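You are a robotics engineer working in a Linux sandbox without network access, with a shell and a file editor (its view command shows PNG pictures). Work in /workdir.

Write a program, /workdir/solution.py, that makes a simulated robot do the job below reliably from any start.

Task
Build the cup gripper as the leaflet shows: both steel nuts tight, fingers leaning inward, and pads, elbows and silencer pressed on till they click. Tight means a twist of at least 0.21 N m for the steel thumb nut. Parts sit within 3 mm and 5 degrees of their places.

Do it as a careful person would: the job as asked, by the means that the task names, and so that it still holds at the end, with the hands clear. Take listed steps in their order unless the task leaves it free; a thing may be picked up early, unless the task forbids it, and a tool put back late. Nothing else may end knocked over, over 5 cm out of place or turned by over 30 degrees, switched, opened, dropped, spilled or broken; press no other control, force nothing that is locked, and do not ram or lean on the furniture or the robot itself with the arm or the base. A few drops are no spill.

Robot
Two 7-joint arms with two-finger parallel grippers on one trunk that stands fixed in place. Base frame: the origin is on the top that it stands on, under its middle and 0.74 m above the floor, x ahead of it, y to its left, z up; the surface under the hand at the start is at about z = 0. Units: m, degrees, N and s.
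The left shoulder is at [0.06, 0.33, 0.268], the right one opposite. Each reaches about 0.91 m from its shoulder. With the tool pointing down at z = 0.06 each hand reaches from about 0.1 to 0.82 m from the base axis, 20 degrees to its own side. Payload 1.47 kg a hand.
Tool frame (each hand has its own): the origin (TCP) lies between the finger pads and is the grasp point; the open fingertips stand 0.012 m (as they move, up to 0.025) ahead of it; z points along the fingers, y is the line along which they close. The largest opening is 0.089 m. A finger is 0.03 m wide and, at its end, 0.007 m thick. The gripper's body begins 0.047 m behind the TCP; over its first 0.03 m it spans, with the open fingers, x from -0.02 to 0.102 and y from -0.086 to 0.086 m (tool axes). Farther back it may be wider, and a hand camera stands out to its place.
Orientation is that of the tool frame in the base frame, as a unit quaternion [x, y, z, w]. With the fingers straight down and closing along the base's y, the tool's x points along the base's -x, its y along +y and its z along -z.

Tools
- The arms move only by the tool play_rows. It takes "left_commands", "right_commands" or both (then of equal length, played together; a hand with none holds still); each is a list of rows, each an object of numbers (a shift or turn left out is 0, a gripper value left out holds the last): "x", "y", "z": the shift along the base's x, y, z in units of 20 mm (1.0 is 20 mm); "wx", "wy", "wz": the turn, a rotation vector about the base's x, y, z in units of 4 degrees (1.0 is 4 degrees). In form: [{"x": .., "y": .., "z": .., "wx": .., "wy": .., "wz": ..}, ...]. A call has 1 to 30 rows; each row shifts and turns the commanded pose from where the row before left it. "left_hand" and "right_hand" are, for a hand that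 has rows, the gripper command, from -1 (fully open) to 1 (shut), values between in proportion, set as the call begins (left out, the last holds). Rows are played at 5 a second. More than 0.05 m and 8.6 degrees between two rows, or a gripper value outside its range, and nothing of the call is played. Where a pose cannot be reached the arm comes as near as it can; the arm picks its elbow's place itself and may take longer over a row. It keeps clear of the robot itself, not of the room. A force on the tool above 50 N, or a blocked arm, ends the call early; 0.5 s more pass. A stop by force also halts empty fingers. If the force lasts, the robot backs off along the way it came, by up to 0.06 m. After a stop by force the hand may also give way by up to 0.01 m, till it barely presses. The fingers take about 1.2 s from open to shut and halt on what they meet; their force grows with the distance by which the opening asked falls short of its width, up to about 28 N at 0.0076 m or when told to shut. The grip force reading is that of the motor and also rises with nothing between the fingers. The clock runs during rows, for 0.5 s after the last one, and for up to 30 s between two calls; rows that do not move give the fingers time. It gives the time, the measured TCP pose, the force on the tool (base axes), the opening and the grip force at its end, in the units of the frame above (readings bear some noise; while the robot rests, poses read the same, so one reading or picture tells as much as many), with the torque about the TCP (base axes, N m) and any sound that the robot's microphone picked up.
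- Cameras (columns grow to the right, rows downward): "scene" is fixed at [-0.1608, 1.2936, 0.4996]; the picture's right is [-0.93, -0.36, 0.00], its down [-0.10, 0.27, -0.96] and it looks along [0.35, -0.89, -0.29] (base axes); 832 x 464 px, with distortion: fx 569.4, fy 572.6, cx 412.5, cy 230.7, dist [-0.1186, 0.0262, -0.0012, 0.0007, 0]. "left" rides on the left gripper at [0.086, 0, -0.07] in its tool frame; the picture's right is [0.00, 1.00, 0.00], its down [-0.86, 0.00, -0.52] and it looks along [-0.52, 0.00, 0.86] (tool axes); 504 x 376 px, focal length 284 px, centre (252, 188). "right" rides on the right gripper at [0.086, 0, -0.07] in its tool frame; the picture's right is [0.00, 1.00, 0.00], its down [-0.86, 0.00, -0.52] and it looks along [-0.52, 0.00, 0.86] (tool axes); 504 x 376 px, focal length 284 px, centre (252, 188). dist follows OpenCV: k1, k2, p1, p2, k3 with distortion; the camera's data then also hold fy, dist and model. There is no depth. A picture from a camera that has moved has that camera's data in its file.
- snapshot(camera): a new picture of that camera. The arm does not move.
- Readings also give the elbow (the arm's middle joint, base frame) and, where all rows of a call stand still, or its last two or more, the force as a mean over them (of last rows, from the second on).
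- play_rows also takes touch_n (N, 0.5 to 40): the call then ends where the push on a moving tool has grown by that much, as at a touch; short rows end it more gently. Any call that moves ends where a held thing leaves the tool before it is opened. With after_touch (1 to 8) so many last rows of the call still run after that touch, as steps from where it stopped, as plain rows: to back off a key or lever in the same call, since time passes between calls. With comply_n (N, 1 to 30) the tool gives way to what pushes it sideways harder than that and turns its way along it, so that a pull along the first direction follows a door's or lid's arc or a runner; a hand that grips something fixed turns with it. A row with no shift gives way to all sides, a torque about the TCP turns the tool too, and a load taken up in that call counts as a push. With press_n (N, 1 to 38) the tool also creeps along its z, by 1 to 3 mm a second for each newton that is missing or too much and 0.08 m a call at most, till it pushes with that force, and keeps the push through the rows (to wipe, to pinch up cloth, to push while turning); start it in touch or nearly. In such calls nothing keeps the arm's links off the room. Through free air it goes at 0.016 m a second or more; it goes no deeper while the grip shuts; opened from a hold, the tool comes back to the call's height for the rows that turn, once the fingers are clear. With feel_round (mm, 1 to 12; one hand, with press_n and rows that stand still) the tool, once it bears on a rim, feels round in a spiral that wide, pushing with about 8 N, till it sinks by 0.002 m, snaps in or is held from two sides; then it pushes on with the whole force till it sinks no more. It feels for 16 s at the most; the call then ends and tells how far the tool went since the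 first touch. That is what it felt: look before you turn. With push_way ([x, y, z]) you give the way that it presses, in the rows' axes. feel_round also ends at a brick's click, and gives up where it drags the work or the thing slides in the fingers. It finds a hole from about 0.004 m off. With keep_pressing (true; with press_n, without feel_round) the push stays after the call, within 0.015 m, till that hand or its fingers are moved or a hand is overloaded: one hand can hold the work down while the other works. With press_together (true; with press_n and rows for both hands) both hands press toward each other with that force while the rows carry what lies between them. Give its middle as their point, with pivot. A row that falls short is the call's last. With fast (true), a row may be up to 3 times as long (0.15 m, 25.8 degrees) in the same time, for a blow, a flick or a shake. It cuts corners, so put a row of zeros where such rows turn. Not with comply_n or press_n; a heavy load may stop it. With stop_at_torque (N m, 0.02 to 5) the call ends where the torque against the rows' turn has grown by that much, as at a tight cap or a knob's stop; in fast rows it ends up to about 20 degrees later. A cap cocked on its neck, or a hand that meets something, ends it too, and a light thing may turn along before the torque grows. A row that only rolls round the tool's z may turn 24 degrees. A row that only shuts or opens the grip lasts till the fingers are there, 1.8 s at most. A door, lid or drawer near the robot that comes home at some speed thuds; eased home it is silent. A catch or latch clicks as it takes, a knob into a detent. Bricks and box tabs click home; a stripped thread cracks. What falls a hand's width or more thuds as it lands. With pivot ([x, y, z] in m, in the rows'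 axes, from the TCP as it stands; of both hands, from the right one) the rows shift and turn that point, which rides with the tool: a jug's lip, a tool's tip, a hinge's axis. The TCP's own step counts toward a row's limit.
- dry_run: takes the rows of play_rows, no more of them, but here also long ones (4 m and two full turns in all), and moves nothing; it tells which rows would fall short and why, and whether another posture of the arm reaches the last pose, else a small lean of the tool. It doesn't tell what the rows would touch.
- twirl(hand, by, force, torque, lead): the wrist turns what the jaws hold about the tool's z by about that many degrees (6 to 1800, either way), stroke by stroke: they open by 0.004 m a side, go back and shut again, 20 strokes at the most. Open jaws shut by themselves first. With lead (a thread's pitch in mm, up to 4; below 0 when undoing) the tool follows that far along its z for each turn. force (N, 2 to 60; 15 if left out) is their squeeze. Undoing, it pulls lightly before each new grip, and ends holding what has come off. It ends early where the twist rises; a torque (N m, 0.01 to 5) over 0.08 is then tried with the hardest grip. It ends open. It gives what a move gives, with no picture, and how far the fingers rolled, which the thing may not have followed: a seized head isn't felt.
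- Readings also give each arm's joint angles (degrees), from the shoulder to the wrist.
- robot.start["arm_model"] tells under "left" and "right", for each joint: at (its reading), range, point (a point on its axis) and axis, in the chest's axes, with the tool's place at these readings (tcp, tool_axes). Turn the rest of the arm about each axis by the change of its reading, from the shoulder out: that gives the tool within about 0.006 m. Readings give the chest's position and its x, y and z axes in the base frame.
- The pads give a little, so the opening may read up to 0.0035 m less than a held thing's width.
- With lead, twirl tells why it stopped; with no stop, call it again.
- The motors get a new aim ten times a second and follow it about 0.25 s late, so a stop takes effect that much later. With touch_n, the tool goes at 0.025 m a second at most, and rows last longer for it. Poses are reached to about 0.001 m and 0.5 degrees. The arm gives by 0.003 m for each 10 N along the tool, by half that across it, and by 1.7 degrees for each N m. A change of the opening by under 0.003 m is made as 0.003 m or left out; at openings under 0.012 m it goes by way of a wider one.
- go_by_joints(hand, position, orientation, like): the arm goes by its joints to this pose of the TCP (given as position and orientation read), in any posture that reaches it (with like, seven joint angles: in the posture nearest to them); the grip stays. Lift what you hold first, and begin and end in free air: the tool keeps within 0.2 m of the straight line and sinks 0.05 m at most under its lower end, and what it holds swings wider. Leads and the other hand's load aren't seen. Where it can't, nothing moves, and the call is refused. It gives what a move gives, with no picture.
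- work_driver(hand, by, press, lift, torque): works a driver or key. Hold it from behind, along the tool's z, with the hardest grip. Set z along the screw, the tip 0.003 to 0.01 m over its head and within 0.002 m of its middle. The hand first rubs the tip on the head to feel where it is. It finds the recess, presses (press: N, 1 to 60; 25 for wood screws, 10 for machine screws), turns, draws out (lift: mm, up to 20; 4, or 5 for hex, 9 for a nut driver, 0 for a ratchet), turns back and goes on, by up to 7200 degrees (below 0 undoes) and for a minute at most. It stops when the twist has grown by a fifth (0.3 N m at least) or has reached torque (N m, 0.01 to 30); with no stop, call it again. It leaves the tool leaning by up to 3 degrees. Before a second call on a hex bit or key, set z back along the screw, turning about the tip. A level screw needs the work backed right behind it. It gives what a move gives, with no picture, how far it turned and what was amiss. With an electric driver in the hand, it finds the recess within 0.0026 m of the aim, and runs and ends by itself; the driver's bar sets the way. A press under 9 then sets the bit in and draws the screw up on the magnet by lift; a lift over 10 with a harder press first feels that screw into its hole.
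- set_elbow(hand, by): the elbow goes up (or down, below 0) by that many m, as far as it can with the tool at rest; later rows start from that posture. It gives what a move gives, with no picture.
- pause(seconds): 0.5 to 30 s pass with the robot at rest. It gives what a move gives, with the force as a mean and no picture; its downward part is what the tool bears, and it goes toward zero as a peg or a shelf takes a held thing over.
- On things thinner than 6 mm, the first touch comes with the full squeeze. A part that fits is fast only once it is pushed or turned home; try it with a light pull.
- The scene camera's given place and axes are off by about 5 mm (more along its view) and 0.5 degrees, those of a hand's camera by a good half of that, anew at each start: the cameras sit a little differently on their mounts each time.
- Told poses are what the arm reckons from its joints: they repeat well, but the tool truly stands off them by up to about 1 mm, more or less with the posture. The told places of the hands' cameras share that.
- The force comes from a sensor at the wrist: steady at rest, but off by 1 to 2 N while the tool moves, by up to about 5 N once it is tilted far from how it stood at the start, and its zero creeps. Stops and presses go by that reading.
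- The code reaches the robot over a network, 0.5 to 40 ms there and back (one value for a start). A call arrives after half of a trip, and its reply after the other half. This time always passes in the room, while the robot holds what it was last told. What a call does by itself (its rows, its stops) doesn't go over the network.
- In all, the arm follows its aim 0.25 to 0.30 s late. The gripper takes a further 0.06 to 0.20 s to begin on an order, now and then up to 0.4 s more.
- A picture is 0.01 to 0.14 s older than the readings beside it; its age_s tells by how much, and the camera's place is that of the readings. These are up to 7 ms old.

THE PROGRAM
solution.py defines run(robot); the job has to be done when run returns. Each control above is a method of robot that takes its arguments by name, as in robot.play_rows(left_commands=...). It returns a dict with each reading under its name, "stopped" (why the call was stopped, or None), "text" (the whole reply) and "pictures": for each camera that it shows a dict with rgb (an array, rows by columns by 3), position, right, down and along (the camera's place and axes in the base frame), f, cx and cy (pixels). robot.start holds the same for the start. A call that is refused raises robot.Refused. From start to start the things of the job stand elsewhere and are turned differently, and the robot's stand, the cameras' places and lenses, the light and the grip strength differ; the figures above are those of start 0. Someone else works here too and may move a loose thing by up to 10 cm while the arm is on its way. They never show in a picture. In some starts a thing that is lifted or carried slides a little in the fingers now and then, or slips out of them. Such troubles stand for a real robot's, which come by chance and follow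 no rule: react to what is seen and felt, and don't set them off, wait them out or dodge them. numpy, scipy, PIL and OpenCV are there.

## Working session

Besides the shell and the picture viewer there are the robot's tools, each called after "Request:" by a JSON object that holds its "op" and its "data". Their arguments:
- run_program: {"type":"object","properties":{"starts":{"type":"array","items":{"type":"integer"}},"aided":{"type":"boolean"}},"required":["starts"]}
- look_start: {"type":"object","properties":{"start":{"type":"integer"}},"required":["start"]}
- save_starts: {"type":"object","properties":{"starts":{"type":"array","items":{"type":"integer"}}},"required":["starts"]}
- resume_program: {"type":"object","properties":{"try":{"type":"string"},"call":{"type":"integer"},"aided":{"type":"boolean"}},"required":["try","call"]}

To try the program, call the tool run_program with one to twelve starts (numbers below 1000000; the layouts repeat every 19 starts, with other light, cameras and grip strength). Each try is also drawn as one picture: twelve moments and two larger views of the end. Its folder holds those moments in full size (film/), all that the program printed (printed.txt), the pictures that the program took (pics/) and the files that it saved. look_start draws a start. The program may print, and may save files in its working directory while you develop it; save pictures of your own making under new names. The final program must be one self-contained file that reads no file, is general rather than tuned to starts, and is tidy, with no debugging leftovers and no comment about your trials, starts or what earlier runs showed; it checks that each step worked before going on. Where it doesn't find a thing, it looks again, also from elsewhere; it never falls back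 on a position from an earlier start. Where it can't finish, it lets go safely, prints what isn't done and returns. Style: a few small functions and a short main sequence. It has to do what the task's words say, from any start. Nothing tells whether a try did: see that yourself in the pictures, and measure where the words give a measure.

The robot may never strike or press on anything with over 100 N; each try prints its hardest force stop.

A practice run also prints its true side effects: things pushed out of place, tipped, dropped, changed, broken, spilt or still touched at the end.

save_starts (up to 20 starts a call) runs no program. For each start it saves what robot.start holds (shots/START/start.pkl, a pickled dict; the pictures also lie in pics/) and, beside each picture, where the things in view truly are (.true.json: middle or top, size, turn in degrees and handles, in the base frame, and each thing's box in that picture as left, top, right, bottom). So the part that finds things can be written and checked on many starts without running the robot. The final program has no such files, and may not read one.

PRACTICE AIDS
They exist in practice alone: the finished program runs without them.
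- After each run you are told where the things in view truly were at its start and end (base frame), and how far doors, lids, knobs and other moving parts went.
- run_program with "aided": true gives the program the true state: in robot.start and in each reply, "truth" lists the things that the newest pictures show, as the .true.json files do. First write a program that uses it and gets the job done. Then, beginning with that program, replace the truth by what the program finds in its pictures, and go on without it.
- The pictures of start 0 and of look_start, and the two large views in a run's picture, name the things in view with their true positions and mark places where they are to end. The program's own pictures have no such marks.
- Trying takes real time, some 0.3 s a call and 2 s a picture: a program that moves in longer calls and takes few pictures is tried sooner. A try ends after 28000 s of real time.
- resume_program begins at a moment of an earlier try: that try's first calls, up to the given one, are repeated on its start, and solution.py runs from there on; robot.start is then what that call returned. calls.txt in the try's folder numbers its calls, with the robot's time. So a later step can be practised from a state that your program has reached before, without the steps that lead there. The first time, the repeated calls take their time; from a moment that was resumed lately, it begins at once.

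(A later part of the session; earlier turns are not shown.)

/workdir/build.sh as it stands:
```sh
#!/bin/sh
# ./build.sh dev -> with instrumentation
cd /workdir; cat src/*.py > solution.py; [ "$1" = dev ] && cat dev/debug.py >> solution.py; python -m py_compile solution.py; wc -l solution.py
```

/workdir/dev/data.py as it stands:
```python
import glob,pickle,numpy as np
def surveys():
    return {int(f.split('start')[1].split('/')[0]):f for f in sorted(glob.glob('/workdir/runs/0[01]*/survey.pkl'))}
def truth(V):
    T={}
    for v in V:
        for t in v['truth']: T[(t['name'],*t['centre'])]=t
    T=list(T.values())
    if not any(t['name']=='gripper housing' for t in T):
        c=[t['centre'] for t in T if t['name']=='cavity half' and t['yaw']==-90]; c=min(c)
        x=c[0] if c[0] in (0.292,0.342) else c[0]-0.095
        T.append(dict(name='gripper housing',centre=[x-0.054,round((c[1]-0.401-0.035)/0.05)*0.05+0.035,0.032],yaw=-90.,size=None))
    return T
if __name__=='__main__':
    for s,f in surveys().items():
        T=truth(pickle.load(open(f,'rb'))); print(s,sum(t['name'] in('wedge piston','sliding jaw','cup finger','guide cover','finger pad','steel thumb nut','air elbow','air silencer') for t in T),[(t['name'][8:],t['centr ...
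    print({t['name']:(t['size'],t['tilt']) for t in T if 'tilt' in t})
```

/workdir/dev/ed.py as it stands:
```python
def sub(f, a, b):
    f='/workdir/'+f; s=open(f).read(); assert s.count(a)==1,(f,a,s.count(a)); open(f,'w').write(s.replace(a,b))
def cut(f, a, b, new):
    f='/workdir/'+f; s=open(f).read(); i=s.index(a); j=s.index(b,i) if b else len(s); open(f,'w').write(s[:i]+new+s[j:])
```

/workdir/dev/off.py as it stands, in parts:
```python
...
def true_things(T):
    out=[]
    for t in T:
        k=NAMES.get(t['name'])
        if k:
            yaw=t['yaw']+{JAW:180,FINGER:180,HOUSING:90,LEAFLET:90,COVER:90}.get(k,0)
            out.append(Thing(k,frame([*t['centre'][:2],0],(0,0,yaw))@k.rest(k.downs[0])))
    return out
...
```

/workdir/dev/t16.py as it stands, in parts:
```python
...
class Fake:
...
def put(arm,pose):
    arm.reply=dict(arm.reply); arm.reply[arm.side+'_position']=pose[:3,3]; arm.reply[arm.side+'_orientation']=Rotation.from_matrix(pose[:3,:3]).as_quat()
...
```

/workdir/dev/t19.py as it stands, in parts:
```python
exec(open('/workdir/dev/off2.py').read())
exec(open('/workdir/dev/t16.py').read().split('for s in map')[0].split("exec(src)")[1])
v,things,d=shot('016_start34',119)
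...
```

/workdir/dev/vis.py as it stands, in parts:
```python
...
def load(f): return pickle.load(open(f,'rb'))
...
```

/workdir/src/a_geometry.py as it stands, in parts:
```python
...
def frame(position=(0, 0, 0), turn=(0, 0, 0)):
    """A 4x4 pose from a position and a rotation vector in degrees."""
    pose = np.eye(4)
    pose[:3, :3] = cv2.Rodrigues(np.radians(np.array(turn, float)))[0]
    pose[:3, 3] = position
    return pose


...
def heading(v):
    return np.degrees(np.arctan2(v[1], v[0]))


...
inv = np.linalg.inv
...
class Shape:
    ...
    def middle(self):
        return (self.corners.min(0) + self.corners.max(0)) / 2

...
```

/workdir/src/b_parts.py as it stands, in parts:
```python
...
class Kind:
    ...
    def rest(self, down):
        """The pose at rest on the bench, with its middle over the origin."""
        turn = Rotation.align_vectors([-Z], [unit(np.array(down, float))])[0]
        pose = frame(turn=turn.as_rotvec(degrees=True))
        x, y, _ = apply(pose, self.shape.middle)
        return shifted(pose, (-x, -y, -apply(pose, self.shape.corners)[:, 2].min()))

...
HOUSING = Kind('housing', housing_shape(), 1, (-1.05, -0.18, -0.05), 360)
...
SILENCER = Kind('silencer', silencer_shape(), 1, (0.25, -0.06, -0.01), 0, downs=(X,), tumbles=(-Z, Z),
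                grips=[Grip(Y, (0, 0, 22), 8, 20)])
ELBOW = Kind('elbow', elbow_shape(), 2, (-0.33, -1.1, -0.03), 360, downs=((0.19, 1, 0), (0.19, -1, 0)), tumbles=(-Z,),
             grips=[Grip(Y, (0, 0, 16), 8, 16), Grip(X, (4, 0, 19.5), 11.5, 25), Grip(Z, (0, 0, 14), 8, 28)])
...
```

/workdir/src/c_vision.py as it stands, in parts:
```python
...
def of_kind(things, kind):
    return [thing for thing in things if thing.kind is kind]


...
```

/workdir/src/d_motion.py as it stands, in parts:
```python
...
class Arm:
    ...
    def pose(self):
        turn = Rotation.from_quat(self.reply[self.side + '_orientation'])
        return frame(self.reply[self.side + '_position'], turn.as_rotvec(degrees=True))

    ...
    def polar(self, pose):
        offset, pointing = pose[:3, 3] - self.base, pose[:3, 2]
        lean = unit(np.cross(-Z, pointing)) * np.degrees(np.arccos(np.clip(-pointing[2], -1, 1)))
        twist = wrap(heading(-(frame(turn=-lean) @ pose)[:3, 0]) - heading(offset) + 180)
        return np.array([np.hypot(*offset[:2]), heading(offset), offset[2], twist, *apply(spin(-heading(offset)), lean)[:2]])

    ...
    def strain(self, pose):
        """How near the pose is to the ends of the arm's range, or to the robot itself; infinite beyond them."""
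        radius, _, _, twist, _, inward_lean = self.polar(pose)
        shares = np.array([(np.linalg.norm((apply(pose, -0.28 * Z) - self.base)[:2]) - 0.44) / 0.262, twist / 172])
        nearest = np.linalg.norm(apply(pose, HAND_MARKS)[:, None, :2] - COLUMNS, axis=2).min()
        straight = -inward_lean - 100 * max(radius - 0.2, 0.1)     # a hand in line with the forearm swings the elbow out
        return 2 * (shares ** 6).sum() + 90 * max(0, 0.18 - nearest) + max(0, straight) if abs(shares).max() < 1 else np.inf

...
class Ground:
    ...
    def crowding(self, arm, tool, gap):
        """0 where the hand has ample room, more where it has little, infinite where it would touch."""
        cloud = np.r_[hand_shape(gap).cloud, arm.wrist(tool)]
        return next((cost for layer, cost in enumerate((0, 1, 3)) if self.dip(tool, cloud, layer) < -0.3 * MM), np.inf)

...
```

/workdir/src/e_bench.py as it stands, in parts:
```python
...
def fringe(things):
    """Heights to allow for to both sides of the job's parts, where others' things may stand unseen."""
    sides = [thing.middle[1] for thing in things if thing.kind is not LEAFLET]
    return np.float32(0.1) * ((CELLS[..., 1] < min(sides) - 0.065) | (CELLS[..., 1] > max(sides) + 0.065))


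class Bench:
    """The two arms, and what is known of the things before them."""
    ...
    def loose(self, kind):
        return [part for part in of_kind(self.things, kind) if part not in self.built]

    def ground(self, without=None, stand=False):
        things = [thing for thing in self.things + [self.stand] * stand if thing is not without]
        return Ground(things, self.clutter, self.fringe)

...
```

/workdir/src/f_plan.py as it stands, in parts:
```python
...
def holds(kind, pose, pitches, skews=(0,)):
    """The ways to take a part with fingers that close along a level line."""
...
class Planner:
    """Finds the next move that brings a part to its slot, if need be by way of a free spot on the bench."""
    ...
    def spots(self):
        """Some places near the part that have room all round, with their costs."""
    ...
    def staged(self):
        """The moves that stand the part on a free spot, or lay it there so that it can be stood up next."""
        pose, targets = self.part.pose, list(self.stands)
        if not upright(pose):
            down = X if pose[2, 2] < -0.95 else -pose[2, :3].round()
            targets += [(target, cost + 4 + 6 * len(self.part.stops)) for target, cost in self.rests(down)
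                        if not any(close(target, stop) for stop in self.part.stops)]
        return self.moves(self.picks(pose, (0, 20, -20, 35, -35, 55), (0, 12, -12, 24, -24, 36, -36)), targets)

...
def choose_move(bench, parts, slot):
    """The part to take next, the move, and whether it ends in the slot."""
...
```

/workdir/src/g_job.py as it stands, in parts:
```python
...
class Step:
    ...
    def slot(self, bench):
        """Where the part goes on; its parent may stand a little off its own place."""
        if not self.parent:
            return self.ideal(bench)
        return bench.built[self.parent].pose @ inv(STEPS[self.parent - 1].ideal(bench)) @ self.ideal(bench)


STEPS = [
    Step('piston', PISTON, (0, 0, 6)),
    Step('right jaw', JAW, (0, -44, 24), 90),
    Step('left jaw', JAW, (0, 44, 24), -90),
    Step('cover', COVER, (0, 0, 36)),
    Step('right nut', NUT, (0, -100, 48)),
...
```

```bash
cd /workdir; cat dev/debug.py; cat dev/t16.py; cat dev/plan19.sh; cat dev/lg.sh dev/tr.sh
```

```text
# ---- development instrumentation (never part of the final program)
import pickle as _pk, time as _time, traceback as _tb
_LOG = open('log.txt', 'w', buffering=1); _ST = dict(n=0, robot=None, bench=None, pending=None, t=0, dry=0, truth=None)
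np.set_printoptions(precision=1, suppress=True, linewidth=200)
def _log(*a): print(f"[{_ST['t']:6.1f} c{_ST.get('calls',0)}]", *a, file=_LOG)
def _draw(v, things):
    k = 2; a = cv2.resize(v.rgb[:, :, ::-1], None, fx=k, fy=k, interpolation=cv2.INTER_CUBIC); a = (255 * a.clip(0, 1) ** 0.7).astype('uint8')
    for t in things:
        if t.kind in (LEAFLET, STAND): continue
        for p in v.outline(t, things)[1]:
            if abs(p).max() < 2000: cv2.circle(a, tuple(int(q) for q in ((p + 0.5) * k - 0.5) * 16), 10, (0, 0, 255), -1, cv2.LINE_AA, 4)
    return a
def _flush():
    if _ST['pending']:
        n, v, raw = _ST['pending']; _ST['pending'] = None; b = _ST['bench']
        if v.tool[2, 3] < 0.29: cv2.imwrite(f'v{n:03d}.jpg', _draw(v, b.things), [1, 88])
        raw.update(things=[(t.kind.name, t.pose, t.score) for t in b.things], built=[b.things.index(t) for t in b.built if t in b.things], mount=v.arm.mount, held_after=v.arm.held)
        _pk.dump(raw, open(f'v{n:03d}.pkl', 'wb'))
class _Spy:
    def __init__(s, r): s._r = r; s.start = r.start; s.Refused = r.Refused
    def __getattr__(s, name):
        def call(**kw):
            if name != 'dry_run': _flush()
            else: _ST['dry'] += 1
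            rep = getattr(s._r, name)(**kw); _ST['t'] = rep.get('time_s', _ST['t']); _ST['calls'] = _ST.get('calls', 0) + 1
            if name == 'snapshot': _ST['pic'] = rep['pictures'][kw['camera']]; _ST['truth'] = rep.get('truth')
            for sd in 'left', 'right':
                if sd + '_elbow' in rep and name != 'dry_run' and (sd + '_commands' in kw or kw.get('hand') == sd):
                    if rep[sd + '_elbow'][2] < 0.42 and rep[sd + '_joint angles'][1] < -30 and rep['time_s'] > _ST.get('el', 0) + 5: _ST['el'] = rep['time_s']; _log('    ELBOW', name, sd, rep[sd + '_elbow'], rep[sd + '_joint angles'])
            opts = {k: v for k, v in kw.items() if not k.endswith(('commands', '_hand'))}
            extra = [l for l in rep['text'].split('\n') if not l.startswith(('time_s', 'left_', 'right_', 'chest', 'head pan', 'left joints', 'right joints', 'truth', 'hardest press', 'stops so far'))]
            if name not in ('dry_run', 'snapshot', 'go_by_joints') and (set(opts) - {'touch_n'} or rep['stopped'] or extra):
                side = kw.get('hand') or ('left' if 'left_commands' in kw else 'right')
                _log('   ', name, opts if name != 'twirl' else '', 'pos', np.array(rep[side + '_position']) * 1000, 'F', rep[side + '_wrist_force'], *(['M', rep[side + '_moment']] if name == 'twirl' else []), 'open', rep[side + '_opening'], '|', ' / '.join(extra)[:420])
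            return rep
        return call
_look = Arm.look
def _look2(arm):
    v = _look(arm); _ST['n'] += 1
    _ST['pending'] = (_ST['n'], v, dict(side=arm.side, pic=_ST['pic'], tool=v.tool, opening=arm.opening, truth=_ST['truth'], held=arm.held if arm.load else None, load=arm.load and arm.load.kind.name))
    return v
Arm.look = _look2
def _wrap(owner, name, before=None, after=None):
    get, put = (owner.get, owner.__setitem__) if isinstance(owner, dict) else (lambda n: getattr(owner, n), lambda n, f: setattr(owner, n, f))
    f = get(name)
    if f is None: return
    def g(*a, **k):
        memo = before(*a, **k) if before else None
        try: out = f(*a, **k)
        except Trouble as e: _log('TROUBLE in', name, e); raise
        after and after(memo, out, *a, **k); return out
    put(name, g)
def _d(a, b): return f'{(b[:3,3]-a[:3,3])*1000} {turn_between(a,b)}'
G = globals()
_wrap(Bench, '__init__', after=lambda m, o, b, r: _ST.update(bench=b))
_wrap(Bench, 'survey', after=lambda m, o, b: _log('survey', ' '.join(f'{t.kind.name[:4]}({t.middle[0]*1000:.0f},{t.middle[1]*1000:.0f} {t.score:.2f})' for t in b.things if t not in b.built[1:])))
_wrap(Bench, 'confirm', lambda b, p, v, **k: p.pose, lambda m, o, b, p, v, **k: len(v) <= 2 and _log(f"  v{_ST['n']} confirm", p.kind.name, o, f'{p.score:.2f}', _d(m, p.pose)))
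_wrap(Bench, 'track_housing', lambda b, *a: b.built[0].pose, lambda m, o, b, *a: _log(f"  v{_ST['n']} housing {b.built[0].score:.2f}", _d(m, b.built[0].pose), f'z {b.built[0].pose[2,3]*1000:.1f}'))
_wrap(G, 'is_on', after=lambda m, o, b, a, s: _log('  is_on', o, (a.pose @ a.held - s.slot(b))[:3, 3] * 1000))
_wrap(G, 'let_go', lambda a: a.load and _log('  release', (a.pose @ a.held - a.load.pose)[:3, 3] * 1000, np.array(a.reply[a.side + '_joint angles']).round().astype(int), 'elbow'))
_wrap(Bench, 'seek_housing', after=lambda *a: _log('  SEEK housing'))
_wrap(Bench, 'track_load', lambda b, a, v: a.held, lambda m, o, b, a, v: _log(f"  v{_ST['n']} load {a.load.score:.2f}", _d(m, a.held)))
_wrap(G, 'choose_move', lambda *a: (_time.process_time(), _ST['dry']), lambda m, o, *a: _log('move', o[0].kind.name, o[0].middle * 1000, o[1].arm.side, 'FINAL' if o[2] else f'stage {o[1].target[:3,3]*1000} up={upright(o[1].target)}', f'w{o[1].hold.width} pitch {o[1].hold.pitch} skew {o[1].hold.skew} cost {o[1].cost:.1f}', 'pick', o[1].arm.polar(o[0].pose @ o[1].hold.tool) * [1000, 1, 1000, 1, 1, 1], 'place', o[1].arm.polar(o[1].target @ inv(o[1].hold.held)) * [1000, 1, 1000, 1, 1, 1], f"{_time.process_time()-m[0]:.0f}s {_ST['dry']-m[1]} dry"))
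_wrap(G, 'pick_up', after=lambda m, o, b, p, mv: _log('  picked', o, f'opening {mv.arm.opening*1000:.1f}', np.array(mv.arm.reply[mv.arm.side + '_joint angles']).round().astype(int), 'elbow'))
_wrap(G, 'aim', after=lambda m, o, b, a, s: _log('  seat', o[:3, 3] * 1000, f'parent {b.built[s.parent].score:.2f}'))
_wrap(G, 'install', lambda b, s: _log('=====', s.name), lambda m, o, b, s: _log('  done', o, s.name, *([f'{b.built[-1].score:.2f}', (b.built[-1].pose - s.ideal(b))[:3, 3] * 1000, f'yaw {(turn_between(s.ideal(b), b.built[-1].pose)[2] + 90) % 180 - 90:.1f}' if s.kind.sweep else ''] if b.built else [])))
for _n in ('engage', 'set_down', 'recover'): _wrap(G, _n)
_run = run
def run(robot):
    try: _run(_Spy(robot))
    except Exception: _log(_tb.format_exc()); print(_tb.format_exc()[-150:])
    _flush()
import sys,glob,pickle,time; sys.path.insert(0,'/workdir/dev')
src=open('/workdir/dev/off.py').read().replace('[a-c]_','[a-z]_'); exec(src)
class Fake:
    class Refused(Exception): pass
    def __init__(s): s.start=load('/workdir/shots/0/start.pkl')
    def dry_run(s,**k): return {'text':'ok'}
def put(arm,pose):
    arm.reply=dict(arm.reply); arm.reply[arm.side+'_position']=pose[:3,3]; arm.reply[arm.side+'_orientation']=Rotation.from_matrix(pose[:3,:3]).as_quat()
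Arm.askew=False
Arm.go_home_by_joints=lambda a:0
Arm.go=lambda arm,*p,**k: put(arm,p[-1])
for s in map(int,sys.argv[1:]):
    b=Bench(Fake()); b.things=true_things(truth(load(surveys()[s]))); b.built=of_kind(b.things,HOUSING); b.fringe=fringe(b.things); print('start',s)
    for a in b.arms: put(a,a.home)
    for step in STEPS:
        for k in range(4):
            t=time.time()
            try: part,mv,final=choose_move(b,b.loose(step.kind),step.slot(b))
            except Trouble as e: print('  !!',e); break
            f=lambda p:(mv.arm.polar(p)*[1000,1,1000,1,1,1])[:4].round().astype(int)
            (not final or mv.cost>3.5) and print(f'  {step.name:13s}',mv.arm.side[0],'FINAL' if final else f'stage {(mv.target[:2,3]*1000).round()} {upright(mv.target)}',f'w{mv.hold.width} p{mv.hold.pitch} s{mv.hold.skew} c{mv.cost:.1f}',f(part.pose@mv.hold.tool),f(mv.target@inv(mv.hold.held)),f'{time.time()-t:.0f}s')
            part.pose=mv.target; part.stops+=(mv.target,)
            if final: b.built.append(part); break
#!/bin/bash
cd /workdir; export OMP_NUM_THREADS=1 OPENBLAS_NUM_THREADS=1
(python dev/t16.py 22 0 2 20 23 24 25 26 27 > /tmp/a.txt 2>&1 &  python dev/t16.py 28 29 30 31 32 33 34 35 36 37 > /tmp/b.txt 2>&1; wait); cat /tmp/a.txt /tmp/b.txt | grep -v FINAL | awk '/^start/ {printf "\n%s:", $2; next} /!!/ {printf " FAIL %s;", $0; next} {s=$0; sub(/\[[^]]*\] \[[^]]*\] [0-9]+s$/,"",s); gsub(/ +/," ",s); sub(/stage \[[^]]*\]/,"",s); sub(/right |left /,"",s); sub(/True/,"U",s); sub(/False/,"L",s); sub(/ w.* c/,"",s); sub(/ [lr] /,"",s); printf "%s;", s}' | sed 's/  */ /g'
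#!/bin/sh
# compact log
sed -e 's/; the commanded pose[^|]*$//' -e 's/stopped in row [0-9]* ([a-z]* hand): //' -e 's/the force on the tool changed by as much as was asked/TOUCH/' -e 's/play_rows //' -e 's/the [a-z]* tool went since the first touch:/went/' -e 's/  */ /g' /workdir/runs/$1*start$2/log.txt | grep -v "touch_n': 5}.*| $" | cut -c1-${3:-330}
#!/bin/bash
# troubles with context: tr.sh RUN START [before]
/workdir/dev/lg.sh $1 $2 ${4:-270} | grep -v "^ \|^\[.*housing 0.[5-9]\|seat \[\|twirl\|TROUBLE in \(install\|engage\|aim\)" | sed 's/survey hous.*/survey/; s/ [0-9]*s [0-9]* dry//; s/hand out of reach, approached as far as the arm can//' | grep -B${3:-3} "TROUBLE"
```

```bash
cd /workdir && export OMP_NUM_THREADS=1 OPENBLAS_NUM_THREADS=1 && (python dev/t16.py 20 > /tmp/a.txt 2>&1 & python dev/t16.py 23 > /tmp/b.txt 2>&1; wait); cat /tmp/a.txt /tmp/b.txt; cat dev/off.py
```

```text
start 20
  left jaw      r FINAL w22 p0 s0 c6.0 [678  76  40  -8] [566  64  64  26] 0s
  silencer      l stage [182. -12.] True w20 p-35 s-12 c7.2 [312  -1  31 -54] [ 379  -68   28 -142] 2s
  right elbow   l stage [174.  -3.] False w28 p-20 s0 c14.3 [359  -3  30 -95] [360 -69  29 -51] 5s
  right elbow   r stage [188. -14.] True w25 p55 s0 c5.4 [337  66  28  84] [358  70  31  20] 5s
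  !! no arm can carry the elbow
  left pad      r stage [ 170. -116.] True w22 p-35 s0 c5.1 [386  86  37 -30] [247  63  37  -3] 1s
start 23
  right jaw     r stage [248. -26.] True w30 p0 s0 c1.3 [425  60  40  25] [357  58  40 -58] 3s
  left jaw      l stage [173. -40.] True w30 p-35 s0 c2.3 [390 -78  44  55] [393 -73  44  13] 1s
  silencer      l stage [ 448. -120.] True w20 p-35 s0 c7.7 [128   4  31  26] [581 -51  28  51] 2s
  right elbow   l stage [436. 184.] True w25 p55 s-36 c13.5 [420   4  28  66] [396 -18  31  98] 5s
  !! no arm can carry the elbow
import sys,glob,pickle,time; sys.path.insert(0,'/workdir/dev')
exec(''.join(open(f).read() for f in sorted(glob.glob('/workdir/src/[a-c]_*.py'))))
from data import surveys,truth
from vis import grid,load
NOM=np.eye(4); NOM[:3,:3]=Rotation.from_matrix(np.c_[[0,1,0],[-0.8551,0,-0.5184],[-0.5184,0,0.8551]]).as_matrix(); NOM[:3,3]=[0.086,0,-0.07]
class FakeArm:
    def __init__(s,side): s.side=side; s.mount=NOM.copy()
NAMES={'wedge piston':PISTON,'sliding jaw':JAW,'cup finger':FINGER,'guide cover':COVER,'finger pad':PAD,'steel thumb nut':NUT,'air elbow':ELBOW,'air silencer':SILENCER,'gripper housing':HOUSING,'gripper leaflet':LEAFLET}
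def true_things(T):
    out=[]
    for t in T:
        k=NAMES.get(t['name'])
        if k:
            yaw=t['yaw']+{JAW:180,FINGER:180,HOUSING:90,LEAFLET:90,COVER:90}.get(k,0)
            out.append(Thing(k,frame([*t['centre'][:2],0],(0,0,yaw))@k.rest(k.downs[0])))
    return out
def get(s):
    V=load(surveys()[s]); arms={k:FakeArm(k) for k in ('left','right')}; views=[]
    for v in V:
        a=arms[v['side']]; a.pose=v['tool']; a.opening=v['opening']; views.append(View(a,v['pic']))
    aim_at_fingers(views[:9]); aim_at_fingers(views[9:])
    return views,true_things(truth(V))
def draw(v,things,k=2,box=None):
    a=cv2.resize(v.rgb[:,:,::-1],None,fx=k,fy=k,interpolation=cv2.INTER_CUBIC); a=(255*a.clip(0,1)**0.7).astype('uint8')
    for t in things:
        for p in v.outline(t)[1]:
            if abs(p).max()<2000: cv2.circle(a,tuple(int(q) for q in ((p+0.5)*k-0.5)*16),12,(0,0,255),-1,cv2.LINE_AA,4)
    return a
np.set_printoptions(precision=2,suppress=True,linewidth=200)
```

```bash
cd /workdir && export OMP_NUM_THREADS=1 OPENBLAS_NUM_THREADS=1 && cat > dev/t23.py <<'E'
import sys
src=open('/workdir/dev/t16.py').read(); exec(src[:src.index('for s in map')])
for s in map(int,sys.argv[1:]):
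    b=Bench(Fake()); b.things=true_things(truth(load(surveys()[s]))); b.built=of_kind(b.things,HOUSING); b.fringe=fringe(b.things); print('start',s,[(t.kind.name,(t.middle[:2]*1000).round(),round(heading(t.pose[:3,2] if t.kind in(ELBOW,SILENCER) else t.pose[:3,0]))) for t in b.things])
    for a in b.arms: put(a,a.home)
    for step in STEPS:
        for k in range(4):
            try: part,mv,final=choose_move(b,b.loose(step.kind),step.slot(b))
            except Trouble as e:
                print('  !!',e)
                for part in b.loose(step.kind):
                    P=Planner(b,part,step.slot(b)); print(part.middle*1000,'spots',[(x[0][:2]*1000).round() for x in P.spots],'stands',len(P.stands))
                    picks=list(P.picks(part.pose,(0, 20, -20, 35, -35, 55), (0, 12, -12, 24, -24, 36, -36))); print('picks',len(picks),[(p.arm.side[0],p.hold.width,p.hold.pitch,p.hold.skew,round(p.cost)) for p in picks][:30])
                    st=Planner(b,part,step.slot(b)); pose=frame(P.spots[0][0])@part.kind.rest(-Z)
                    for twin in [step.slot(b)]:
                      for h in holds(part.kind,pose,(0,)):
                        for a in b.arms:
                            tool=twin@inv(h.held); print('  ',a.side,h.width,a.polar(tool)*[1000,1,1000,1,1,1],'strain',a.strain(tool),'crowd',P.ground.crowding(a,tool,round(h.width+12)))
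                raise SystemExit
            part.pose=mv.target; part.stops+=(mv.target,)
            if final: b.built.append(part); break
E
(python dev/t23.py 20 > /tmp/a.txt 2>&1 & python dev/t23.py 23 > /tmp/b.txt 2>&1; wait); cat /tmp/a.txt /tmp/b.txt
```

```text
start 20 [('piston', array([149., 175.]), 129), ('jaw', array([218., 325.]), -112), ('finger', array([436., -86.]), -2), ('jaw', array([246., -97.]), 126), ('finger', array([ 301., -275.]), 176), ('cover', array([399.,  71.]), 169), ('pad', array([ 199., -202.]), 102), ('nut', array([132.,  63.]), -178), ('elbow', array([295., 288.]), -97), ('nut', array([ 353., -164.]), 55), ('elbow', array([418., 307.]), -8), ('silencer', array([366., 335.]), -43), ('leaflet', array([586., 154.]), 3), ('housing', array([288., 135.]), 0), ('pad', array([86., 50.]), -64)]
  !! no arm can carry the elbow
[295.  288.    7.1] spots [array([390., 314.]), array([180., -12.]), array([290., -76.]), array([158., 110.]), array([410., 204.]), array([ 348., -170.])] stands 72
picks 29 [('l', 25, 20, 0, 5), ('l', 25, 20, 12, 5), ('l', 25, 20, 24, 9), ('l', 25, 35, 0, 5), ('l', 25, 35, 12, 7), ('l', 25, 35, -12, 7), ('l', 25, 35, 24, 16), ('l', 25, 55, 0, 5), ('l', 25, 55, 12, 11), ('l', 25, 55, -12, 7), ('l', 25, 55, 24, 24), ('l', 25, 55, 36, 37), ('l', 25, 0, 0, 4), ('r', 25, 0, 0, 5), ('l', 25, 0, 12, 7), ('r', 25, 0, 12, 7), ('l', 25, 0, -12, 6), ('r', 25, 0, -12, 7), ('l', 25, 0, 24, 9), ('r', 25, 0, 24, 9), ('l', 25, 0, 36, 9), ('r', 25, 0, 36, 9), ('l', 25, -20, 0, 5), ('l', 25, -20, 12, 7), ('l', 25, -20, 24, 10), ('l', 25, -35, 0, 5), ('l', 25, -35, 12, 7), ('l', 25, -35, -12, 7), ('l', 25, -35, 24, 16)]
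   left 16 [245.44 -36.73  48.99  36.73   0.     0.  ] strain 0.33556768341348003 crowd 3
   right 16 [549.6   69.03  48.99 -69.03   0.     0.  ] strain 0.01907700128052027 crowd 3
   left 16 [ 245.44  -36.73   48.99 -143.27    0.      0.  ] strain 1.0032741151984088 crowd 3
   right 16 [549.6   69.03  48.99 110.97   0.     0.  ] strain 0.15496932203868882 crowd 3
   left 25 [242.25 -37.3   48.89 -52.7    0.     0.  ] strain 0.3714512171572763 crowd inf
   right 25 [ 548.19   69.42   48.89 -159.42    0.      0.  ] strain 1.2778803327965822 crowd inf
   left 25 [242.25 -37.3   48.89 127.3    0.     0.  ] strain 0.6985249541505916 crowd inf
   right 25 [548.19  69.42  48.89  20.58   0.     0.  ] strain 0.009919682108458545 crowd inf
start 23 [('piston', array([171., 150.]), -78), ('jaw', array([267.,  39.]), 175), ('finger', array([379., -29.]), 23), ('finger', array([344.,  36.]), 5), ('cover', array([437., 128.]), -5), ('pad', array([ 221., -142.]), -94), ('nut', array([ 299., -118.]), 108), ('elbow', array([362., 272.]), 157), ('nut', array([ 440., -158.]), 22), ('elbow', array([481., 378.]), -74), ('silencer', array([179., 334.]), 30), ('jaw', array([131., -53.]), -113), ('pad', array([ 55., 153.]), 156), ('leaflet', array([624., 150.]), 0), ('housing', array([288., 185.]), 0)]
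  !! no arm can carry the elbow
[362.  272.    7.1] spots [array([428., 326.]), array([430., 216.]), array([432., 106.]), array([148.,  92.]), array([212.,   0.]), array([ 448., -120.])] stands 72
picks 3 [('l', 25, 55, 24, 11), ('l', 25, 0, 24, 8), ('r', 25, 0, 24, 9)]
   left 16 [219.23 -26.2   48.99  26.2    0.     0.  ] strain 0.7159712825464001 crowd 3
   right 16 [596.56  70.75  48.99 -70.75   0.     0.  ] strain 0.10074550805859443 crowd 3
   left 16 [ 219.23  -26.2    48.99 -153.8     0.      0.  ] strain 2.1198970348566037 crowd 3
   right 16 [596.56  70.75  48.99 109.25   0.     0.  ] strain 0.6041255890056745 crowd 3
   left 25 [215.65 -26.67  48.89 -63.33   0.     0.  ] strain 0.7935086646059275 crowd inf
   right 25 [ 595.25   71.11   48.89 -161.11    0.      0.  ] strain 1.4374791987893465 crowd inf
   left 25 [215.65 -26.67  48.89 116.67   0.     0.  ] strain 0.9833577163483784 crowd inf
   right 25 [595.25  71.11  48.89  18.89   0.     0.  ] strain 0.08659633802923013 crowd inf
```

```bash
cd /workdir && export OMP_NUM_THREADS=1 OPENBLAS_NUM_THREADS=1 && python - <<'E'
exec(open('/workdir/dev/ed.py').read())
sub('src/f_plan.py',"else -pose[2, :3].round()","else -pose[2, :3]")
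E
grep -n "else -pose" src/f_plan.py; time dev/plan19.sh
```

```text
122:            down = X if pose[2, 2] < -0.95 else -pose[2, :3]

22: nut U4.9 ; silencer U7.1 ; elbow U6.1 ; elbow L12.6 ; elbow U5.8 ;
0: silencer L10.5 ; silencer U4.2 ; elbow L12.3 ; elbow U5.8 ; elbow L13.4 ; elbow U5.8 ;
2: nut U1.3 ; silencer U7.2 ; elbow U8.0 ; elbow U10.5 ;
20: silencer U7.2 ; elbow L12.9 ; elbow U5.7 ; elbow L15.4 ; elbow U5.6 ; pad U6.1 ;
23: jaw U1.3 ; jaw U2.3 ; silencer U7.7 ; elbow L11.3 ; elbow U5.9 ; elbow L18.4 ; elbow U6.0 ;
24: silencer U7.5 ; elbow L11.7 ; elbow U5.4 ; elbow L12.3 ; elbow U5.6 ;
25: silencer U9.9 ; elbow L11.5 ; elbow U5.7 ; elbow L15.5 ; elbow U5.8 ;
26: jaw U3.5 ; silencer L14.6 ; silencer U4.1 ; elbow U5.8 ; elbow L10.9 ; elbow U5.5 ;
27: silencer L9.7 ; silencer U4.4 ; elbow U8.6 ; elbow L11.4 ; elbow U6.1 ;
28: silencer U7.1 ; elbow L11.3 ; elbow U5.6 ; elbow L15.1 ; elbow U5.6 ;
29: silencer L23.3 ; silencer U4.4 ; elbow L12.0 ; elbow U5.9 ; elbow L13.2 ; elbow U5.8 ; finger U1.4 ; finger U4.7 ;
30: jaw U4.1 ; jaw U6.3 ; silencer U4.4 ; elbow U9.3 ; elbow L11.3 ; elbow U5.6 ;
31: silencer U4.8 ; elbow U9.0 ; elbow L11.0 ; elbow U5.7 ;
32: silencer U4.2 ; elbow U7.1 ; elbow U18.3 ; finger U13.3 ;
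33: silencer L10.9 ; silencer U4.1 ; elbow U6.5 ; elbow L10.9 ; elbow U5.5 ;
34: silencer U9.5 ; elbow U6.9 ; elbow U10.8 ;
35: jaw U3.8 ; jaw U4.5 ; silencer L21.4 ; silencer U4.1 ; elbow U9.1 ; elbow L11.9 ; elbow U6.1 ;
36: silencer L9.3 ; silencer U4.4 ; elbow L11.5 ; elbow U5.7 ; elbow L19.7 ; elbow U5.6 ; pad U8.9 ;
37: silencer U8.7 ; elbow L12.0 ; elbow U5.5 ; elbow U13.1 ;
real	2m47.782s
user	5m17.063s
sys	0m2.712s
```

```bash
cd /workdir && ./build.sh dev
```

```text
1550 solution.py
```

Request:
{"op": "run_program", "data": {"starts": [0,2,35,23,30,32], "aided": true}}

```text
start 0: the program ran to its end; ended at 1542 s after 694 calls; force stops 0; side effects: none; picture: runs/022_start0/film.png
truly, at the start (base frame, m): wedge piston middle [0.397, 0.438, 0.024], turned -155.0 degrees; cup finger middle [0.395, -0.035, 0.038], turned 47.0 degrees; sliding jaw middle [0.445, -0.237, 0.021], turned 122.0 degrees; cup finger middle [0.15, 0.24, 0.038], turned 120.0 degrees; guide cover middle [0.391, 0.18, 0.006], turned 91.0 degrees; finger pad middle [0.45, -0.155, 0.013], turned -9.0 degrees; finger pad middle [0.07, -0.155, 0.013], turned 40.0 degrees; steel thumb nut middle [0.286, -0.097, 0.011], turned 131.0 degrees; air elbow middle [0.194, 0.233, 0.007], turned 171.0 degrees; steel thumb nut middle [0.354, -0.102, 0.011], turned -20.0 degrees; air elbow middle [0.483, 0.407, 0.007], turned -142.0 degrees; air silencer middle [0.308, 0.433, 0.01], turned -114.0 degrees; cavity half middle [0.437, 0.586, 0.044], turned -90.0 degrees; gripper leaflet middle [0.592, 0.116, 0.133], turned -89.0 degrees; cavity half middle [0.342, 0.586, 0.044], turned -90.0 degrees; cavity half middle [0.437, 0.662, 0.044], turned 90.0 degrees
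truly, at the end (base frame, m): sliding jaw middle [0.307, 0.227, 0.045], turned 90.0 degrees; cup finger middle [0.307, 0.143, 0.092], turned -92.0 degrees; sliding jaw middle [0.307, 0.145, 0.045], turned -90.0 degrees; cup finger middle [0.307, 0.229, 0.092], turned 91.0 degrees; guide cover middle [0.306, 0.185, 0.042], turned 90.0 degrees; finger pad middle [0.307, 0.151, 0.125], turned 48.0 degrees; finger pad middle [0.307, 0.221, 0.125], turned 27.0 degrees; steel thumb nut middle [0.307, 0.285, 0.058], turned 80.0 degrees; air elbow middle [0.253, 0.233, 0.03], turned -90.0 degrees; steel thumb nut middle [0.307, 0.085, 0.058], turned -28.0 degrees; air elbow middle [0.253, 0.137, 0.03], turned -81.0 degrees; air silencer middle [0.257, 0.185, 0.034], turned -117.0 degrees; cavity half middle [0.342, 0.586, 0.044], turned -90.0 degrees; cavity half middle [0.342, 0.662, 0.044], turned 90.0 degrees; cavity half middle [0.437, 0.586, 0.044], turned -90.0 degrees; sprue bush middle [0.252, 0.675, 0.015], turned -90.0 degrees
The gripper is built.

start 2: the simulator could not run this start; take another

start 35: the program ran to its end; ended at 1457 s after 662 calls; force stops 0; side effects: none; picture: runs/022_start35/film.png
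truly, at the start (base frame, m): wedge piston middle [0.187, 0.278, 0.024], turned 151.0 degrees; sliding jaw middle [0.106, 0.067, 0.021], turned -69.0 degrees; cup finger middle [0.341, -0.059, 0.038], turned -133.0 degrees; sliding jaw middle [0.103, -0.046, 0.021], turned -4.0 degrees; cup finger middle [0.253, -0.308, 0.038], turned -108.0 degrees; guide cover middle [0.392, 0.118, 0.006], turned -98.0 degrees; finger pad middle [0.337, -0.28, 0.013], turned 125.0 degrees; finger pad middle [0.555, -0.299, 0.013], turned -178.0 degrees; steel thumb nut middle [0.157, -0.208, 0.011], turned 176.0 degrees; air elbow middle [0.301, 0.287, 0.007], turned 162.0 degrees; steel thumb nut middle [0.226, -0.412, 0.011], turned 6.0 degrees; air elbow middle [0.153, 0.159, 0.007], turned 107.0 degrees; air silencer middle [0.084, 0.216, 0.01], turned 67.0 degrees; gripper leaflet middle [0.565, 0.035, 0.133], turned -90.0 degrees; cavity half middle [0.387, 0.437, 0.044], turned -90.0 degrees; cavity half middle [0.292, 0.437, 0.044], turned -90.0 degrees
truly, at the end (base frame, m): wedge piston middle [0.256, 0.035, 0.03], turned -179.0 degrees; sliding jaw middle [0.256, -0.005, 0.045], turned -90.0 degrees; cup finger middle [0.256, -0.008, 0.092], turned -90.0 degrees; sliding jaw middle [0.256, 0.075, 0.045], turned 90.0 degrees; cup finger middle [0.256, 0.078, 0.092], turned 91.0 degrees; guide cover middle [0.256, 0.035, 0.042], turned -90.0 degrees; finger pad middle [0.256, 0.07, 0.125], turned 171.0 degrees; finger pad middle [0.256, 0.0, 0.125], turned -118.0 degrees; steel thumb nut middle [0.256, 0.135, 0.058], turned 124.0 degrees; air elbow middle [0.202, 0.083, 0.03], turned -88.0 degrees; steel thumb nut middle [0.257, -0.065, 0.058], turned -16.0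 degrees; air elbow middle [0.203, -0.013, 0.03], turned -89.0 degrees; air silencer middle [0.207, 0.035, 0.034], turned -114.0 degrees; core pin middle [0.357, 0.675, 0.072], turned -90.0 degrees; guide bush middle [0.357, 0.625, 0.05], turned -90.0 degrees; core pin middle [0.357, 0.725, 0.072], turned -90.0 degrees
The gripper is built.

start 23: the program ran to its end; ended at 1430 s after 636 calls; force stops 0; side effects: none; picture: runs/022_start23/film.png
truly, at the start (base frame, m): wedge piston middle [0.171, 0.15, 0.024], turned -78.0 degrees; sliding jaw middle [0.267, 0.039, 0.021], turned -5.0 degrees; cup finger middle [0.379, -0.029, 0.038], turned -157.0 degrees; cup finger middle [0.344, 0.036, 0.038], turned -175.0 degrees; guide cover middle [0.437, 0.128, 0.006], turned -95.0 degrees; finger pad middle [0.221, -0.142, 0.013], turned -94.0 degrees; steel thumb nut middle [0.299, -0.118, 0.011], turned 108.0 degrees; air elbow middle [0.362, 0.272, 0.007], turned 78.0 degrees; steel thumb nut middle [0.44, -0.158, 0.011], turned 22.0 degrees; air elbow middle [0.481, 0.378, 0.007], turned -153.0 degrees; air silencer middle [0.179, 0.334, 0.01], turned 30.0 degrees; gripper leaflet middle [0.624, 0.15, 0.133], turned -90.0 degrees; cavity half middle [0.342, 0.586, 0.044], turned -90.0 degrees; cavity half middle [0.437, 0.586, 0.044], turned -90.0 degrees; cavity half middle [0.342, 0.662, 0.044], turned 90.0 degrees; cavity half middle [0.437, 0.662, 0.044], turned 90.0 degrees
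truly, at the end (base frame, m): wedge piston middle [0.307, 0.185, 0.03], turned -46.0 degrees; sliding jaw middle [0.307, 0.144, 0.045], turned -90.0 degrees; cup finger middle [0.307, 0.141, 0.092], turned -90.0 degrees; sliding jaw middle [0.307, 0.225, 0.045], turned 90.0 degrees; cup finger middle [0.307, 0.227, 0.092], turned 90.0 degrees; guide cover middle [0.307, 0.185, 0.042], turned -90.0 degrees; finger pad middle [0.307, 0.15, 0.125], turned -123.0 degrees; finger pad middle [0.307, 0.219, 0.125], turned 156.0 degrees; steel thumb nut middle [0.307, 0.285, 0.058], turned 54.0 degrees; air elbow middle [0.253, 0.137, 0.03], turned -90.0 degrees; steel thumb nut middle [0.307, 0.085, 0.058], turned -12.0 degrees; air elbow middle [0.253, 0.233, 0.03], turned -90.0 degrees; air silencer middle [0.257, 0.185, 0.034], turned 150.0 degrees; cavity half middle [0.342, 0.586, 0.044], turned -90.0 degrees; cavity half middle [0.342, 0.662, 0.044], turned 90.0 degrees; cavity half middle [0.437, 0.586, 0.044], turned -90.0 degrees
right jaw: stopped in row 12 (right hand): the held thing left the tool; the commanded pose is now the measured one
The gripper is built.

start 30: the program ran to its end; ended at 1370 s after 590 calls; force stops 0; side effects: none; picture: runs/022_start30/film.png
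truly, at the start (base frame, m): wedge piston middle [0.397, 0.245, 0.024], turned 24.0 degrees; sliding jaw middle [0.031, -0.205, 0.021], turned -50.0 degrees; cup finger middle [0.253, -0.261, 0.038], turned -91.0 degrees; sliding jaw middle [0.138, -0.006, 0.021], turned -136.0 degrees; cup finger middle [0.1, 0.079, 0.038], turned -57.0 degrees; guide cover middle [0.343, 0.011, 0.006], turned 94.0 degrees; finger pad middle [0.295, -0.215, 0.013], turned -117.0 degrees; finger pad middle [0.238, -0.12, 0.013], turned 97.0 degrees; steel thumb nut middle [0.347, -0.225, 0.011], turned 30.0 degrees; air elbow middle [0.24, 0.234, 0.007], turned 67.0 degrees; steel thumb nut middle [0.425, -0.025, 0.011], turned 23.0 degrees; air elbow middle [0.448, 0.311, 0.007], turned -39.0 degrees; air silencer middle [0.316, 0.227, 0.01], turned 4.0 degrees; gripper leaflet middle [0.57, -0.019, 0.133], turned -92.0 degrees; cavity half middle [0.387, 0.437, 0.044], turned -90.0 degrees; cavity half middle [0.387, 0.512, 0.044], turned 90.0 degrees
truly, at the end (base frame, m): sliding jaw middle [0.257, 0.077, 0.045], turned 90.0 degrees; cup finger middle [0.253, -0.261, 0.038], turned -91.0 degrees; sliding jaw middle [0.257, -0.005, 0.045], turned -90.0 degrees; cup finger middle [0.1, 0.079, 0.038], turned -57.0 degrees; guide cover middle [0.256, 0.036, 0.042], turned 90.0 degrees; finger pad middle [0.295, -0.215, 0.013], turned -117.0 degrees; finger pad middle [0.238, -0.12, 0.013], turned 97.0 degrees; steel thumb nut middle [0.363, -0.127, 0.011], turned -45.0 degrees; air elbow middle [0.24, 0.234, 0.007], turned 67.0 degrees; steel thumb nut middle [0.256, -0.065, 0.058], turned 0.0 degrees; air elbow middle [0.448, 0.311, 0.007], turned -39.0 degrees; air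 silencer middle [0.316, 0.227, 0.01], turned 4.0 degrees; core pin middle [0.357, 0.675, 0.072], turned -90.0 degrees; guide bush middle [0.357, 0.625, 0.05], turned -90.0 degrees; core pin middle [0.357, 0.725, 0.072], turned -90.0 degrees; cavity half middle [0.292, 0.512, 0.044], turned 90.0 degrees
left nut: stopped in row 11 (right hand): the held thing left the tool; the commanded pose is now the measured one
left nut: no arm can carry the nut
left nut: no arm can carry the nut
left nut: no arm can carry the nut
left nut: no arm can carry the nut
left nut: no arm can carry the nut
left nut: no arm can carry the nut
left nut: no arm can carry the nut
Not done: left nut, silencer, right elbow, left elbow, right finger, left finger, right pad, left pad

start 32: the program ran to its end; ended at 1578 s after 693 calls; force stops 0; side effects: none; picture: runs/022_start32/film.png
truly, at the start (base frame, m): wedge piston middle [0.294, 0.277, 0.024], turned -112.0 degrees; sliding jaw middle [0.069, -0.197, 0.021], turned 151.0 degrees; cup finger middle [0.086, -0.031, 0.038], turned -154.0 degrees; sliding jaw middle [0.216, -0.303, 0.021], turned 118.0 degrees; cup finger middle [0.31, -0.458, 0.038], turned -113.0 degrees; guide cover middle [0.359, 0.084, 0.006], turned -91.0 degrees; finger pad middle [0.298, -0.314, 0.013], turned -79.0 degrees; finger pad middle [0.443, -0.287, 0.013], turned 24.0 degrees; steel thumb nut middle [0.321, -0.228, 0.011], turned 101.0 degrees; air elbow middle [0.076, 0.052, 0.007], turned 22.0 degrees; steel thumb nut middle [0.372, -0.344, 0.011], turned 54.0 degrees; air elbow middle [0.25, 0.206, 0.007], turned -92.0 degrees; air silencer middle [0.204, 0.262, 0.01], turned -12.0 degrees; gripper leaflet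 middle [0.526, -0.032, 0.133], turned -95.0 degrees; cavity half middle [0.387, 0.387, 0.044], turned -90.0 degrees; cavity half middle [0.292, 0.387, 0.044], turned -90.0 degrees
truly, at the end (base frame, m): wedge piston middle [0.257, -0.015, 0.03], turned -111.0 degrees; sliding jaw middle [0.257, 0.026, 0.045], turned 90.0 degrees; cup finger middle [0.257, 0.029, 0.092], turned 90.0 degrees; sliding jaw middle [0.257, -0.055, 0.045], turned -90.0 degrees; cup finger middle [0.257, -0.057, 0.092], turned -90.0 degrees; guide cover middle [0.257, -0.015, 0.042], turned -90.0 degrees; finger pad middle [0.257, -0.049, 0.125], turned -18.0 degrees; finger pad middle [0.257, 0.021, 0.125], turned 174.0 degrees; steel thumb nut middle [0.257, 0.085, 0.058], turned 124.0 degrees; air elbow middle [0.203, 0.033, 0.03], turned -90.0 degrees; steel thumb nut middle [0.257, -0.115, 0.058], turned 93.0 degrees; air elbow middle [0.203, -0.063, 0.03], turned -89.0 degrees; air silencer middle [0.207, -0.015, 0.034], turned -100.0 degrees; core pin middle [0.357, 0.625, 0.072], turned -90.0 degrees; core pin middle [0.357, 0.675, 0.072], turned -90.0 degrees; guide bush middle [0.357, 0.575, 0.05], turned -90.0 degrees
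left jaw: the jaw is not where it was
The gripper is built.
```

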